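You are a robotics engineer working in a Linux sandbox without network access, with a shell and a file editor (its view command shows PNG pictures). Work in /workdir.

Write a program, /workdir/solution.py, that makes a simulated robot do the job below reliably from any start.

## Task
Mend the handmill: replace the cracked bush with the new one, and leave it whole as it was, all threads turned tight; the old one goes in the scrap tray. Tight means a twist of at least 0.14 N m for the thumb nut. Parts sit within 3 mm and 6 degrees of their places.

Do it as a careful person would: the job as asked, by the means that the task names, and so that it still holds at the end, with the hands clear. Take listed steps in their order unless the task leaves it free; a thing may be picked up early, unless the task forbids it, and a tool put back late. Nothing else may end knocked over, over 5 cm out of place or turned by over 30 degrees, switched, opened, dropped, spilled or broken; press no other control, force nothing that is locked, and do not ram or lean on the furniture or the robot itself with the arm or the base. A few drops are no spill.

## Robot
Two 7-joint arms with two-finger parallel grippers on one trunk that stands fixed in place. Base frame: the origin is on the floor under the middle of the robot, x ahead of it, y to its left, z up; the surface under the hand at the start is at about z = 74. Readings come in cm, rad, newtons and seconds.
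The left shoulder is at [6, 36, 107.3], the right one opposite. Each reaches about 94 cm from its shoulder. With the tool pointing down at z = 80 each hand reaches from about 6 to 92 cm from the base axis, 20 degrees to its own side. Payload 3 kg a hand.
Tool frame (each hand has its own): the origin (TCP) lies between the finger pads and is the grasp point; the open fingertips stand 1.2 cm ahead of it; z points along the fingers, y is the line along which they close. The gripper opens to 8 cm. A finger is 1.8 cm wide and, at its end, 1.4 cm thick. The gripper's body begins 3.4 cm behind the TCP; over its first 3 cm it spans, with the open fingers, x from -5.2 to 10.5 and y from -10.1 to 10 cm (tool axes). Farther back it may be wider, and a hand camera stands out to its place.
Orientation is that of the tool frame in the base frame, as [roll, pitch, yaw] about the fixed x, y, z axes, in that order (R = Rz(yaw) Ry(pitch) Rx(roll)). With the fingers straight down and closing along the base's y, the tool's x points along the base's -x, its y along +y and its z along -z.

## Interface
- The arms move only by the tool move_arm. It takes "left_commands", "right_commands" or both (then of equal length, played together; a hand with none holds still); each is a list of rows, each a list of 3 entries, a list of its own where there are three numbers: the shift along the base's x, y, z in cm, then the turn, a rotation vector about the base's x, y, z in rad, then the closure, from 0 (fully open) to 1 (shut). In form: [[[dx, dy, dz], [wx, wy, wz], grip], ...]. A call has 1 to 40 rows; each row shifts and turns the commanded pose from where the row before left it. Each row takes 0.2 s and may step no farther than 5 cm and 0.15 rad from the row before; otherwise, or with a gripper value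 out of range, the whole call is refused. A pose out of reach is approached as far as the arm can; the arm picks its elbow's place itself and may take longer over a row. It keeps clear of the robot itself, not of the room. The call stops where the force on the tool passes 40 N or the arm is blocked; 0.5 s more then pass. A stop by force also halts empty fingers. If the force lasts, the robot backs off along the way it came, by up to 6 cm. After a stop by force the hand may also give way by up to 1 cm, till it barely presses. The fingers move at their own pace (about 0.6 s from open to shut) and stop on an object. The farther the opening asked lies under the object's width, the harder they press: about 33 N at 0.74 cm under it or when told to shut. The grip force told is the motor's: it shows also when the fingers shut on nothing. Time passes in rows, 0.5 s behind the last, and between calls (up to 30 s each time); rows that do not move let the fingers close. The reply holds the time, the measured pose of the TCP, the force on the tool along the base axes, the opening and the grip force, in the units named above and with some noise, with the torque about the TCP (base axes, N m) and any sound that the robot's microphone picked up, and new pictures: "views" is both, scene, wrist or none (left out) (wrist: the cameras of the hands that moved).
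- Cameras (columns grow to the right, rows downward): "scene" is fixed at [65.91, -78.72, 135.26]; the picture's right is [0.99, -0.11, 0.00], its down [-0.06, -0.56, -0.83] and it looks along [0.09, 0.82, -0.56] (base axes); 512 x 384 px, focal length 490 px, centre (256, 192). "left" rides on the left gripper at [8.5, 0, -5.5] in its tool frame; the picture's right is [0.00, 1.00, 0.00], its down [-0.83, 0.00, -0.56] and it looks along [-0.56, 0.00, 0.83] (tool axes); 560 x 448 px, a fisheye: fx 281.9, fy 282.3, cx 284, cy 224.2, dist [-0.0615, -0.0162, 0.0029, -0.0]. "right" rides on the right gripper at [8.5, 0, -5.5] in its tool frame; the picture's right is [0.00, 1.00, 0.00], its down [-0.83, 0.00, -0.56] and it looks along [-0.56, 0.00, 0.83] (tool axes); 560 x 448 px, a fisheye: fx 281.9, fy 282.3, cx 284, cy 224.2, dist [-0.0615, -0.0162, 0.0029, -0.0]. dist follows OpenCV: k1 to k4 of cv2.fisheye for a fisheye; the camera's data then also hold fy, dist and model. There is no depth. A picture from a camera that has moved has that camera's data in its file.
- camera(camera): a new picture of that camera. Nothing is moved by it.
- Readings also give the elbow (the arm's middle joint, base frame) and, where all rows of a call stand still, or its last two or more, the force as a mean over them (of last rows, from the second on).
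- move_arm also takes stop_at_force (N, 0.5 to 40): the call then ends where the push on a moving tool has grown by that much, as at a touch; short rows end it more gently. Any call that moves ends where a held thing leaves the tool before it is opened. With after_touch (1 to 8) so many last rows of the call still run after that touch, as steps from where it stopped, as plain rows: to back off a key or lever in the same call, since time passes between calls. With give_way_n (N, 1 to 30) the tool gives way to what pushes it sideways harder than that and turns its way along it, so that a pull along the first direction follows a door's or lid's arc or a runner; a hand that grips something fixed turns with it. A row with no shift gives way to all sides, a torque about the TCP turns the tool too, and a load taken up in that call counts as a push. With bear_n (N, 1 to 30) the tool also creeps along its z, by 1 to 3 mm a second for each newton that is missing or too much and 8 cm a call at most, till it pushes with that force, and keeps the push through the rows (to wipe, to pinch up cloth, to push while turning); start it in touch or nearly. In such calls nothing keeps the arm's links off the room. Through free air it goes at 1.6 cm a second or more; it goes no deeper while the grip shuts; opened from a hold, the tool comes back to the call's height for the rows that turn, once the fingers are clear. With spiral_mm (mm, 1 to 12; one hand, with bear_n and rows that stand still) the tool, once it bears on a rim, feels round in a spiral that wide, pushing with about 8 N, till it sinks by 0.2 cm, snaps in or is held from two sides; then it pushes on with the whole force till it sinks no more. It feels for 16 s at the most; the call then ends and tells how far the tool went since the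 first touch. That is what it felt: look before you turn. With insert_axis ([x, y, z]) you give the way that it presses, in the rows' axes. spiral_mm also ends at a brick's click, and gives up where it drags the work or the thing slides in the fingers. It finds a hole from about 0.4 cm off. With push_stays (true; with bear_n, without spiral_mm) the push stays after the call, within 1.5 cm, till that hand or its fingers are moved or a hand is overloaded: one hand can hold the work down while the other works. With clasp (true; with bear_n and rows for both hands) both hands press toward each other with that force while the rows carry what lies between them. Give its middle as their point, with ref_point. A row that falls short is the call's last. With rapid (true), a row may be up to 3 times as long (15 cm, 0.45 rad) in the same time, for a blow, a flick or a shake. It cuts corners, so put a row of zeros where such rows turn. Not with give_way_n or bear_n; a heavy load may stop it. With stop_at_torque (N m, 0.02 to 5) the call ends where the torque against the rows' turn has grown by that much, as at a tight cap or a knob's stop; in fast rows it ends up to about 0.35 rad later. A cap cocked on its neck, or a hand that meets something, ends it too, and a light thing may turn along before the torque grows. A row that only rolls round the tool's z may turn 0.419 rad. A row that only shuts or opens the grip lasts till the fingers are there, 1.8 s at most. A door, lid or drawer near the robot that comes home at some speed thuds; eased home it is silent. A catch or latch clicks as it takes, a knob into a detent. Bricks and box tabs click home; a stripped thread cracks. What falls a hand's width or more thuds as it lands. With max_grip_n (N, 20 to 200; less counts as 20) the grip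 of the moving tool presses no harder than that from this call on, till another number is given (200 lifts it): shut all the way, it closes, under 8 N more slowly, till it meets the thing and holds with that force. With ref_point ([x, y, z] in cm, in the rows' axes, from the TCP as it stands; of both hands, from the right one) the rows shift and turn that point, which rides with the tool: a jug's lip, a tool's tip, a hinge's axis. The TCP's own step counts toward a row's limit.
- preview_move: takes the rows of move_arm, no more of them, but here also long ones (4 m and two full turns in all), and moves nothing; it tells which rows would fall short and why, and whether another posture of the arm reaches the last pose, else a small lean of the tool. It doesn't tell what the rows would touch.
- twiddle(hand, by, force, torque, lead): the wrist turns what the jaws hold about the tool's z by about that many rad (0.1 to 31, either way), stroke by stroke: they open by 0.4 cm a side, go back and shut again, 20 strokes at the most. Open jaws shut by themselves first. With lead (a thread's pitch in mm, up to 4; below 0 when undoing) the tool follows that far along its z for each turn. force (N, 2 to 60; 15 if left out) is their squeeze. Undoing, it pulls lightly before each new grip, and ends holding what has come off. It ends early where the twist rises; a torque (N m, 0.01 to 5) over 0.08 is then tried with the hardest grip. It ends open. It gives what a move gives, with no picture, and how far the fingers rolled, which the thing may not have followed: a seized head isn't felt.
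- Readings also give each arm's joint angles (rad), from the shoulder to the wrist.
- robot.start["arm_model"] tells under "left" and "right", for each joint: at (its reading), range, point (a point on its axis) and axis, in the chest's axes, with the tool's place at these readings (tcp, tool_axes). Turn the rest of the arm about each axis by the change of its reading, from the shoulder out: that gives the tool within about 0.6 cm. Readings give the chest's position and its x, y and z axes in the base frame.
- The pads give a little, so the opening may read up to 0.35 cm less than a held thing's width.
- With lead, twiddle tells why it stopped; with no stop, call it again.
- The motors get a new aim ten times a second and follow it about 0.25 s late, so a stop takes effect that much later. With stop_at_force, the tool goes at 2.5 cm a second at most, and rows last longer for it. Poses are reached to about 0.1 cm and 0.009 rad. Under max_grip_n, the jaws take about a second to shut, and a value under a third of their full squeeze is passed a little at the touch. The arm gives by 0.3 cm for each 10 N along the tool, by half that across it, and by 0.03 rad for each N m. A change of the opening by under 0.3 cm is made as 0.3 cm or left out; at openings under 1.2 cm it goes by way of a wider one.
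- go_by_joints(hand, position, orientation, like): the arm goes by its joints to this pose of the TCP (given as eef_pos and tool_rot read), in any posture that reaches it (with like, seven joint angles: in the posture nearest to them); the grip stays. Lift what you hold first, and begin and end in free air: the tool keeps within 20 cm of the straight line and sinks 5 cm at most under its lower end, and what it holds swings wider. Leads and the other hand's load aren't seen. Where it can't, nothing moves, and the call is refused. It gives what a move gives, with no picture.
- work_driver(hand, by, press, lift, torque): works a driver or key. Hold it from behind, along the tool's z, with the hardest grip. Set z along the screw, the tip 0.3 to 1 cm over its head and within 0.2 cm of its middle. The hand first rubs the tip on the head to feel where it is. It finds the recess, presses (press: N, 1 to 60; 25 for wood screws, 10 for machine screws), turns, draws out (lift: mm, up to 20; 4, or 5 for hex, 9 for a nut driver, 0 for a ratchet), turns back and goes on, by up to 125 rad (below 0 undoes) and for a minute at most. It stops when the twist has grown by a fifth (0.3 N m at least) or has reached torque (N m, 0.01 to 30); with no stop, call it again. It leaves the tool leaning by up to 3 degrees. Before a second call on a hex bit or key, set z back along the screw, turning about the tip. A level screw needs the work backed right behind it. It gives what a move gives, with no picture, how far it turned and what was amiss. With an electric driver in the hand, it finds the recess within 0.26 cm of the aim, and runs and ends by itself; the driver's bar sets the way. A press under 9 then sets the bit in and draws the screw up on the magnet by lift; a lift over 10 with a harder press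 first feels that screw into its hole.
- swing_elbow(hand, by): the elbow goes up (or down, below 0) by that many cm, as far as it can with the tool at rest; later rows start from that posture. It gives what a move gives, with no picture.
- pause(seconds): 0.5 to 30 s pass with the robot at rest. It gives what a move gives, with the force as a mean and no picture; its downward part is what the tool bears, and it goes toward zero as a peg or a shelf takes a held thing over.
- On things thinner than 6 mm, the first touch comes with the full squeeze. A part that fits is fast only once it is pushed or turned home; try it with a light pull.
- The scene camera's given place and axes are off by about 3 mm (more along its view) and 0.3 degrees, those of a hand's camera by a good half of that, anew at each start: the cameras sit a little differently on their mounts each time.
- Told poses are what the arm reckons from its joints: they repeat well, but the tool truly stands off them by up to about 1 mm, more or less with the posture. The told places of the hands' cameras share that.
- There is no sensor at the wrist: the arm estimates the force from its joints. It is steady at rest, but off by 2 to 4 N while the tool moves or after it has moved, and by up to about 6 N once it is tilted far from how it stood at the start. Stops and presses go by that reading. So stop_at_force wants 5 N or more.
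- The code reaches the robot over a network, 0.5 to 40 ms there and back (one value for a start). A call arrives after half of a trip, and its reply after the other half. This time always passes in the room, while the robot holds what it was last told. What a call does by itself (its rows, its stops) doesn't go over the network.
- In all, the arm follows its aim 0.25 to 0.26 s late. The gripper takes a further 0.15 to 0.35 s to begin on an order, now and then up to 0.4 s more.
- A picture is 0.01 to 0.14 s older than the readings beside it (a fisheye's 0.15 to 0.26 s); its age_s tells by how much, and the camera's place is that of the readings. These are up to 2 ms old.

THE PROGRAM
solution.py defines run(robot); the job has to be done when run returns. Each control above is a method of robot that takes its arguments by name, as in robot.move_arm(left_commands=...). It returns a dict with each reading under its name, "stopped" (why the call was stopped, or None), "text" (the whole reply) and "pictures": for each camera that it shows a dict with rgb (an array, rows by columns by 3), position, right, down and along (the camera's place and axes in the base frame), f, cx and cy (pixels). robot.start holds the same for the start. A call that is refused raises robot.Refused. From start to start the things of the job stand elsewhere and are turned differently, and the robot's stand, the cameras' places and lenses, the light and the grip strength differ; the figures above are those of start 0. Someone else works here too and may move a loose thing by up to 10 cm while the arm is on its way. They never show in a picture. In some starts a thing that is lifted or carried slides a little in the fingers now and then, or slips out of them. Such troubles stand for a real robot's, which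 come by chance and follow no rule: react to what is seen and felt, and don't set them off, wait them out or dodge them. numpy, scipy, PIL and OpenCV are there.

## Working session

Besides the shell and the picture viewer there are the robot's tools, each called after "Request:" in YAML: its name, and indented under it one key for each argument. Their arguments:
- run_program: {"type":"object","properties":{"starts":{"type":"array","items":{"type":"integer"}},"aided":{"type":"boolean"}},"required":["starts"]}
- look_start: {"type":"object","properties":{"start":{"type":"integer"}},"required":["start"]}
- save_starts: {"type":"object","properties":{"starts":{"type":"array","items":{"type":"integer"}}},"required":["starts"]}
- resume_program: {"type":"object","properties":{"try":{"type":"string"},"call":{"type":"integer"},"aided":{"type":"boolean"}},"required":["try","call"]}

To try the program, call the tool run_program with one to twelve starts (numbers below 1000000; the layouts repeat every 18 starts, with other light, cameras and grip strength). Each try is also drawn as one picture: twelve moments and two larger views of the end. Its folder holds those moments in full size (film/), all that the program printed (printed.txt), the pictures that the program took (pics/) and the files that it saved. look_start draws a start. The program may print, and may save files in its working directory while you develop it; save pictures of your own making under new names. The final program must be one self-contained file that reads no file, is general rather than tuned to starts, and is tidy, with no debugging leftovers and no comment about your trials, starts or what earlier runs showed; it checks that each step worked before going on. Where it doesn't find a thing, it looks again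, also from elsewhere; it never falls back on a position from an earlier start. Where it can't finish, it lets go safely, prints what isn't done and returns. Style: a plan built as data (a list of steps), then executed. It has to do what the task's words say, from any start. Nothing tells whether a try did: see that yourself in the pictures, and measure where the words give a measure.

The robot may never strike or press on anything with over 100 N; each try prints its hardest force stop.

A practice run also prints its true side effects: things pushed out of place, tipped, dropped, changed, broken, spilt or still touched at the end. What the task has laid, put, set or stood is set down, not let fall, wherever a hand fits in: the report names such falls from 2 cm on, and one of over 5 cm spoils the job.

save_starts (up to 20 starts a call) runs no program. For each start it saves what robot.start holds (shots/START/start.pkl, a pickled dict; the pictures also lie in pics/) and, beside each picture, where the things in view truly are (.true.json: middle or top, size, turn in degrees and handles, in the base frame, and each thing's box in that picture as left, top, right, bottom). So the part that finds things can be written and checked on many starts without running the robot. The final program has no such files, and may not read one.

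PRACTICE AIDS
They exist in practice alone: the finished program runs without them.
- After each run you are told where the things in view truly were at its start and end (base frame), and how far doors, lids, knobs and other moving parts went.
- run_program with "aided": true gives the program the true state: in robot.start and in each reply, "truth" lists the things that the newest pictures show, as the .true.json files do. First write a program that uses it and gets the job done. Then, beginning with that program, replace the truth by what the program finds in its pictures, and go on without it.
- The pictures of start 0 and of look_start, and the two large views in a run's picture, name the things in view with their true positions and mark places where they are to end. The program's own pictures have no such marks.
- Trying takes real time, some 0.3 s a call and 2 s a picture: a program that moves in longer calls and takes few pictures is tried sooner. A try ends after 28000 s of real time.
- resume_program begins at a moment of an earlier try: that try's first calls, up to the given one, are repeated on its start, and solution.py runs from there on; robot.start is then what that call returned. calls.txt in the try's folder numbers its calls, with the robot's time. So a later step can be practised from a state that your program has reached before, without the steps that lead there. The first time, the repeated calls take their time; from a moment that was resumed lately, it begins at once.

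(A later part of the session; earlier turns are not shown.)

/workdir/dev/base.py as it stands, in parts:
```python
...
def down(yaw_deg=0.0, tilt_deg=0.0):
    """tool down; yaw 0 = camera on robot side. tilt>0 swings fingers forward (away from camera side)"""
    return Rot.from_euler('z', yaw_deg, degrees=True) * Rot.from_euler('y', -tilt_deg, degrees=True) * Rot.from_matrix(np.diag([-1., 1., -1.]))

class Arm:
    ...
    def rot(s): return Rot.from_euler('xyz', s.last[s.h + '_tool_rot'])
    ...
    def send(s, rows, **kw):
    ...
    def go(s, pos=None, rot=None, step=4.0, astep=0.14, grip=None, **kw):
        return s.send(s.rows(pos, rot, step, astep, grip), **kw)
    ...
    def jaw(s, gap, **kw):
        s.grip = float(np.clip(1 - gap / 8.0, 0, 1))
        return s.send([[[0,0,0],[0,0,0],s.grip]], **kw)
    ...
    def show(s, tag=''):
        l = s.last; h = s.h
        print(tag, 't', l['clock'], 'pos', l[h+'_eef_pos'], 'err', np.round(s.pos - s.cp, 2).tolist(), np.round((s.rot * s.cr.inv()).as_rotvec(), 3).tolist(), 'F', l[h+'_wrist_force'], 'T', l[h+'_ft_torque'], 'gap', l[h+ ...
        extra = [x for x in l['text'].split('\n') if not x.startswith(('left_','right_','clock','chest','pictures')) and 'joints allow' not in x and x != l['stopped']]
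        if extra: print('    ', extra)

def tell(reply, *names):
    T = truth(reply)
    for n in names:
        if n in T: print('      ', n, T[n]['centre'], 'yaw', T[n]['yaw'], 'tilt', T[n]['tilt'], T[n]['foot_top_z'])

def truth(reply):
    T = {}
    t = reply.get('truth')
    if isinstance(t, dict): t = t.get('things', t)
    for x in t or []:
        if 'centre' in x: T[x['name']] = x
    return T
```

```bash
cd /workdir; for d in $(ls -d runs/* | tail -2); do ls -l --time-style=full-iso $d/printed.txt; cat $d/printed.txt | cut -c1-250 | sed 's/err \[[^]]*\]//; s/pos \[[^]]*\]//' | awk '/^       /{printf " | %s %s", $(NF-5), $(NF-4); next}{printf "\n%s", $0}'; done
```

```text
-rw-r--r-- 1 agent agent 10249 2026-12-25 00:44:02.052351454 +0000 runs/010_start15/printed.txt

above t 4.0   [-0.003, 0.004, 0.001] F [-0.7, -3.0, -0.5] T [0.17, -0.29, 0.07] gap 4.0 gf 0.0 
above t 5.0   [-0.0, -0.001, 0.002] F [-1.5, -3.0, 0.2] T [0.36, -0.22, -0.03] gap 4.0 gf 0.1 
at t 5.8   [0.002, -0.003, 0.002] F [1.1, -3.9, 0.9] T [0.55, 0.11, 0.12] gap 4.0 gf 0.1 
shut t 6.9   [0.002, -0.003, 0.002] F [0.6, -3.5, 0.9] T [0.54, 0.04, 0.09] gap 2.82 gf 36.5  | yaw -123.0
[0.222, 1.028, 0.129, 1.049, -0.119, 0.929, -0.04]
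loosen t 7.6   [0.002, -0.003, -0.008] F [1.0, -2.5, 0.1] T [0.47, 0.1, -0.11] gap 2.82 gf 37.6  | yaw -121.0
loosen t 8.3   [0.002, -0.003, -0.006] F [0.5, -1.7, -1.2] T [0.37, 0.0, -0.15] gap 2.82 gf 37.2  | yaw -119.0
loosen t 9.1   [0.002, -0.003, -0.008] F [0.2, -2.4, -0.8] T [0.37, -0.03, -0.17] gap 2.82 gf 37.4  | yaw -117.0
loosen t 9.8   [0.002, -0.003, -0.008] F [-1.4, -2.2, -1.4] T [0.39, -0.33, -0.21] gap 2.82 gf 36.4  | yaw -114.0
loosen t 10.5   [0.002, -0.002, -0.006] F [-0.6, -2.0, -1.0] T [0.33, -0.22, -0.15] gap 2.82 gf 36.9  | yaw -112.0
loosen t 11.2   [0.001, -0.003, -0.007] F [-0.6, -3.0, 0.0] T [0.39, -0.07, -0.29] gap 2.82 gf 37.0  | yaw -110.0
loosen t 11.9   [0.002, -0.003, -0.005] F [0.7, -1.6, -0.3] T [0.21, -0.03, -0.15] gap 2.82 gf 37.1  | yaw -108.0
loosen t 12.6   [0.002, -0.002, -0.004] F [0.5, -2.6, 0.1] T [0.31, -0.08, -0.05] gap 2.82 gf 37.3  | yaw -105.0
loosen t 13.3   [0.003, -0.002, -0.002] F [0.2, -3.4, -0.1] T [0.26, -0.12, -0.09] gap 2.82 gf 37.9  | yaw -103.0
tighten t 14.1   [0.002, -0.003, 0.005] F [0.4, -2.9, 0.3] T [0.16, -0.08, 0.14] gap 2.82 gf 36.7  | yaw -105.0 | yaw -123.0 | yaw 27.0
tighten t 14.8   [0.002, -0.002, 0.005] F [-0.1, -1.0, -0.4] T [0.11, -0.1, 0.25] gap 2.82 gf 37.5  | yaw -107.0 | yaw -123.0 | yaw 27.0
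tighten t 15.5   [0.001, -0.003, 0.003] F [0.1, -2.0, -0.4] T [0.2, 0.01, 0.16] gap 2.82 gf 37.3  | yaw -109.0 | yaw -123.0 | yaw 27.0
tighten t 16.3   [0.002, -0.003, 0.004] F [1.2, -1.8, -0.6] T [0.16, -0.09, 0.18] gap 2.82 gf 37.4  | yaw -110.0 | yaw -123.0 | yaw 27.0
tighten t 17.0   [0.001, -0.003, 0.004] F [0.3, -1.6, -0.2] T [0.21, -0.08, 0.06] gap 2.8 gf 36.6  | yaw -110.0 | yaw -123.0 | yaw 27.0
tighten t 17.8   [0.002, -0.003, -0.001] F [0.0, -1.9, -0.6] T [0.19, -0.06, 0.01] gap 2.77 gf 36.7  | yaw -110.0 | yaw -123.0 | yaw 27.0
tighten t 18.5   [0.001, -0.003, 0.008] F [-0.2, -1.8, 0.3] T [0.1, -0.1, 0.02] gap 2.75 gf 37.4  | yaw -110.0 | yaw -123.0 | yaw 27.0
tighten t 19.2   [0.002, -0.003, 0.008] F [0.4, -2.3, -0.2] T [0.13, -0.01, 0.01] gap 2.75 gf 37.1  | yaw -112.0 | yaw -123.0 | yaw 27.0
tighten t 19.9   [0.001, -0.003, 0.009] F [-0.4, -2.5, -0.7] T [0.12, -0.23, 0.15] gap 2.75 gf 37.0  | yaw -114.0 | yaw -123.0 | yaw 27.0
tighten t 20.6   [0.002, -0.003, 0.012] F [-1.4, -2.9, -0.7] T [0.25, -0.36, 0.11] gap 2.75 gf 36.9  | yaw -116.0 | yaw -123.0 | yaw 27.0
tighten t 21.3   [0.002, -0.003, 0.005] F [-0.6, -1.5, 0.5] T [0.12, -0.22, 0.27] gap 2.75 gf 36.7  | yaw -118.0 | yaw -123.0 | yaw 27.0
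tighten t 22.1   [0.001, -0.003, 0.007] F [-0.7, -1.7, 0.3] T [0.14, -0.16, 0.27] gap 2.75 gf 36.0  | yaw -120.0 | yaw -123.0 | yaw 27.0
tighten t 22.8   [-0.001, -0.004, 0.009] F [0.0, -3.1, -0.5] T [0.23, -0.11, 0.24] gap 2.75 gf 36.8  | yaw -122.0 | yaw -123.0 | yaw 27.0
tighten t 23.5   [-0.001, -0.006, 0.013] F [-0.4, -3.1, -0.6] T [0.25, -0.25, 0.41] gap 2.75 gf 37.5  | yaw -123.0 | yaw -123.0 | yaw 27.0
tighten t 24.2   [-0.001, -0.006, 0.014] F [0.3, -2.9, -1.1] T [0.22, -0.24, 0.53] gap 2.77 gf 37.1  | yaw -123.0 | yaw -123.0 | yaw 27.0
tighten t 24.9   [0.001, -0.001, 0.015] F [-1.4, -2.9, -0.3] T [0.16, -0.23, 0.44] gap 2.78 gf 37.2  | yaw -123.0 | yaw -123.0 | yaw 27.0
tighten t 25.6   [0.001, -0.001, 0.011] F [-1.1, -2.4, 0.6] T [0.17, -0.15, 0.44] gap 2.82 gf 37.2  | yaw -123.0 | yaw -123.0 | yaw 27.0
tighten t 26.4   [-0.001, -0.003, 0.01] F [-0.3, -2.5, -0.6] T [0.03, -0.19, 0.35] gap 2.82 gf 36.6  | yaw -123.0 | yaw -123.0 | yaw 27.0
tighten t 27.1   [-0.002, -0.003, 0.012] F [0.0, -1.9, -1.1] T [0.11, -0.17, 0.45] gap 2.83 gf 37.6  | yaw -123.0 | yaw -123.0 | yaw 27.0
tighten t 27.8   [-0.002, -0.003, 0.012] F [0.5, -2.0, -0.6] T [0.08, -0.13, 0.38] gap 2.83 gf 36.9  | yaw -123.0 | yaw -123.0 | yaw 27.0
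tighten t 28.5   [-0.002, -0.003, 0.01] F [0.5, -1.1, 0.8] T [0.11, -0.06, 0.18] gap 2.83 gf 37.1  | yaw -123.0 | yaw -123.0 | yaw 27.0 | yaw -123.0 | yaw -123.0 | yaw 27.0-rw-r--r-- 1 agent agent 10015 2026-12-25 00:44:06.960351234 +0000 runs/010_start3/printed.txt

above t 5.2   [-0.003, 0.003, 0.006] F [0.3, -1.4, 0.8] T [0.04, 0.11, -0.08] gap 4.0 gf 0.1 
above t 6.5   [-0.002, -0.0, 0.002] F [0.7, -0.5, 1.1] T [0.03, 0.13, -0.06] gap 4.0 gf 0.1 
at t 7.2   [-0.002, -0.0, 0.002] F [0.0, -0.9, 2.1] T [0.02, 0.19, -0.15] gap 4.0 gf 0.0 
shut t 8.3   [-0.001, -0.004, 0.002] F [2.9, 0.2, 1.2] T [0.01, 0.22, -0.17] gap 2.81 gf 34.2  | yaw -37.0
[0.255, 1.134, 0.258, 0.834, -0.253, 1.196, -1.426]
loosen t 9.0   [-0.001, -0.004, -0.008] F [-0.7, -0.7, 1.9] T [-0.01, 0.19, -0.36] gap 2.81 gf 34.1  | yaw -35.0
loosen t 9.7   [-0.0, -0.004, -0.013] F [-0.1, -0.5, 0.9] T [0.0, 0.26, -0.35] gap 2.81 gf 34.4  | yaw -33.0
loosen t 10.4   [0.001, -0.006, -0.008] F [-0.5, -0.9, 0.3] T [0.08, 0.21, -0.35] gap 2.81 gf 33.9  | yaw -31.0
loosen t 11.2   [-0.002, -0.0, -0.01] F [-1.4, -0.8, 1.1] T [-0.01, 0.16, -0.34] gap 2.81 gf 34.0  | yaw -29.0
loosen t 11.9   [-0.003, 0.0, -0.009] F [0.3, -0.3, 1.7] T [0.05, 0.3, -0.25] gap 2.81 gf 33.7  | yaw -27.0
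loosen t 12.6   [-0.003, 0.0, -0.009] F [0.3, 0.6, 0.6] T [-0.04, 0.27, -0.34] gap 2.81 gf 34.2  | yaw -24.0
loosen t 13.3   [-0.003, 0.0, -0.007] F [0.0, 0.1, 1.1] T [0.01, 0.12, -0.19] gap 2.81 gf 34.4  | yaw -22.0
loosen t 14.0   [-0.003, 0.001, -0.002] F [-0.2, -1.1, 0.5] T [0.05, 0.17, -0.2] gap 2.81 gf 33.7  | yaw -19.0
loosen t 14.7   [-0.003, -0.0, -0.002] F [0.1, -1.4, 1.3] T [0.11, 0.22, -0.18] gap 2.81 gf 34.4  | yaw -17.0
tighten t 15.5   [-0.003, 0.0, 0.005] F [0.8, -0.9, 0.3] T [0.02, 0.27, -0.02] gap 2.81 gf 34.4  | yaw -19.0 | yaw -37.0 | yaw 113.0
tighten t 16.2   [-0.003, 0.0, 0.002] F [0.3, -0.5, 1.2] T [0.1, 0.23, 0.03] gap 2.81 gf 33.8  | yaw -21.0 | yaw -37.0 | yaw 113.0
tighten t 16.9   [-0.004, 0.002, 0.003] F [0.5, 0.3, 1.8] T [-0.04, 0.19, 0.07] gap 2.81 gf 33.9  | yaw -23.0 | yaw -37.0 | yaw 113.0
tighten t 17.6   [-0.001, 0.001, 0.003] F [-0.2, -1.5, 1.0] T [0.14, 0.06, 0.09] gap 2.81 gf 33.7  | yaw -25.0 | yaw -37.0 | yaw 113.0
tighten t 18.3   [-0.001, 0.001, 0.003] F [0.5, -1.4, 0.7] T [0.2, 0.09, 0.03] gap 2.81 gf 33.9  | yaw -25.0 | yaw -37.0 | yaw 113.0
tighten t 19.0   [0.0, -0.001, -0.003] F [-0.6, -0.9, -0.6] T [0.09, -0.03, 0.06] gap 2.81 gf 34.1  | yaw -25.0 | yaw -37.0 | yaw 113.0
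tighten t 19.7   [0.002, -0.001, 0.002] F [2.9, 1.4, 0.9] T [0.15, 0.05, 0.04] gap 2.77 gf 34.1  | yaw -25.0 | yaw -37.0 | yaw 113.0
tighten t 20.4   [0.001, -0.003, 0.002] F [2.2, 2.0, 0.1] T [-0.01, 0.0, 0.18] gap 2.77 gf 33.9  | yaw -26.0 | yaw -37.0 | yaw 113.0
tighten t 21.1   [0.0, -0.002, 0.006] F [0.0, -0.1, 0.9] T [0.11, -0.05, 0.08] gap 2.77 gf 34.5  | yaw -27.0 | yaw -37.0 | yaw 113.0
tighten t 21.8   [0.0, -0.002, 0.009] F [-0.4, -1.3, 1.3] T [0.18, -0.01, 0.13] gap 2.77 gf 33.6  | yaw -29.0 | yaw -37.0 | yaw 113.0
tighten t 22.5   [0.0, -0.002, 0.002] F [0.3, -0.9, 1.6] T [0.1, 0.09, 0.3] gap 2.77 gf 34.0  | yaw -32.0 | yaw -37.0 | yaw 113.0
tighten t 23.2   [0.001, -0.004, 0.007] F [4.6, 1.3, 0.2] T [0.06, 0.18, 0.32] gap 2.77 gf 34.2  | yaw -34.0 | yaw -37.0 | yaw 113.0
tighten t 23.9   [0.003, -0.003, 0.005] F [1.1, -0.2, 0.4] T [0.05, 0.25, 0.11] gap 2.77 gf 33.8  | yaw -36.0 | yaw -37.0 | yaw 113.0
tighten t 24.6   [0.002, -0.003, 0.014] F [3.0, 2.1, 0.9] T [-0.02, 0.24, 0.32] gap 2.77 gf 34.1  | yaw -37.0 | yaw -37.0 | yaw 113.0
tighten t 25.3   [0.002, -0.005, 0.014] F [4.7, 1.2, 0.1] T [-0.06, 0.21, 0.46] gap 2.77 gf 33.9  | yaw -37.0 | yaw -37.0 | yaw 113.0
tighten t 26.0   [0.005, 0.001, 0.015] F [2.7, 0.7, 1.0] T [-0.16, -0.07, 0.31] gap 2.81 gf 34.2  | yaw -37.0 | yaw -37.0 | yaw 113.0
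tighten t 26.7   [0.0, 0.001, 0.01] F [4.1, 2.7, 0.6] T [-0.18, 0.04, 0.3] gap 2.81 gf 34.0  | yaw -37.0 | yaw -37.0 | yaw 113.0
tighten t 27.4   [0.002, -0.002, 0.011] F [3.2, 2.1, 0.8] T [-0.12, 0.22, 0.2] gap 2.81 gf 33.8  | yaw -37.0 | yaw -37.0 | yaw 113.0
tighten t 28.1   [0.002, -0.002, 0.009] F [4.6, 0.5, 1.2] T [-0.06, 0.12, 0.23] gap 2.84 gf 33.9  | yaw -37.0 | yaw -37.0 | yaw 113.0
tighten t 28.9   [0.002, -0.004, 0.011] F [3.8, 0.3, 0.9] T [-0.01, 0.03, 0.17] gap 2.84 gf 33.7  | yaw -37.0 | yaw -37.0 | yaw 113.0
tighten t 29.6   [-0.001, -0.006, 0.006] F [5.6, 0.2, 0.5] T [-0.09, 0.28, 0.21] gap 2.84 gf 33.6  | yaw -37.0 | yaw -37.0 | yaw 113.0 | yaw -37.0 | yaw -37.0 | yaw 113.0
```

```bash
cd /workdir && cat > dev/e8.py <<'EOF'
SH = {'right': np.array([6, -36, 107.3]), 'left': np.array([6, 36, 107.3])}
def slack(h, p, R):
    z = R.as_matrix()[:, 2]
    v = np.array(p) - 20.7 * z - SH[h]
    al = v @ z; pe = np.linalg.norm(v - al * z)
    return 71.9 - math.hypot(al, pe - 8.8)
def rho(h, p): return math.degrees(math.atan2(p[1] - SH[h][1], p[0] - SH[h][0]))
def lean(h, p, yaw, m=1.0):
    r = math.radians(rho(h, p))
    for t in range(0, 60, 2):
        R = Rot.from_rotvec(math.radians(t) * np.array([math.sin(r), -math.cos(r), 0])) * down(yaw)
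        if slack(h, p, R) > m: return R, t
    return None, None
LOG = []
def run(robot):
    T = truth(robot.start)
    a = Arm(robot, 'right'); l = Arm(robot, 'left')
    def snap(arm, tag):
        arm.send([[[0,0,0],[0,0,0],arm.grip]] * 2, views='wrist')
        T.update(truth(arm.last))
        LOG.append(dict(tag=tag, hand=arm.h, pic=arm.last['pictures'][arm.h], pos=arm.pos, rot=arm.rot.as_matrix(), truth=dict(T), gap=arm.gap))
    l.go([56, 22, 111], down(0)); a.go([56, -22, 111], down(0))
    snap(l, 'survey'); snap(a, 'survey')
    l.go([45, 38, 108])
    c = np.array(T['bed stone']['centre']); c[2] = 93.5
    r = rho('right', c)
    for dy in [0, 90, 175, -0.01]:
        p = c + np.array([0, 0, 0 if dy >= 0 else 6])
        R, t = lean('right', p, r + dy)
        a.go(p, R, astep=0.149); snap(a, 'mill%d' % dy); a.show('mill')
    b = np.array(T['new bush']['centre']); b[2] = 77.4
    arm = a if np.linalg.norm(b - SH['right']) < np.linalg.norm(b - SH['left']) + 3 else l
    if arm is l: a.go([45, -38, 108], down(0))
    R, t = lean(arm.h, b, rho(arm.h, b), 0.6)
    print('bush', b, arm.h, t)
    arm.go(b + [0, 0, 22], R, grip=0.4); snap(arm, 'bush22'); arm.show('b22'); tell(arm.last, 'new bush')
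    b = np.array(T['new bush']['centre']); b[2] = 77.4
    arm.go(b + [0, 0, 7], R); snap(arm, 'bush7'); arm.show('b7'); tell(arm.last, 'new bush')
    b = np.array(T['new bush']['centre']); b[2] = 77.4
    arm.go(b + [0, 0, 2], R, stop_at_force=12); arm.show('b2')
    arm.go(b, R, stop_at_force=12); snap(arm, 'bush0'); arm.show('b0'); tell(arm.last, 'new bush')
    arm.jaw(0); snap(arm, 'held0'); arm.show('held')
    arm.go(b + [0, 0, 18]); snap(arm, 'held1'); arm.show('held'); tell(arm.last, 'new bush')
    arm.go([60, 0, 95.4]); snap(arm, 'held2'); arm.show('held'); tell(arm.last, 'new bush')
    arm.go(b + [0, 0, 18]); arm.go(b + [0, 0, 0.1]); snap(arm, 'held3'); arm.show('held'); tell(arm.last, 'new bush')
    arm.jaw(4.5); arm.go(b + [0, 0, 18])
    pickle.dump(LOG, open('log.pkl', 'wb'))
EOF
cat dev/base.py dev/e8.py > solution.py
```

```text
(no output)
```

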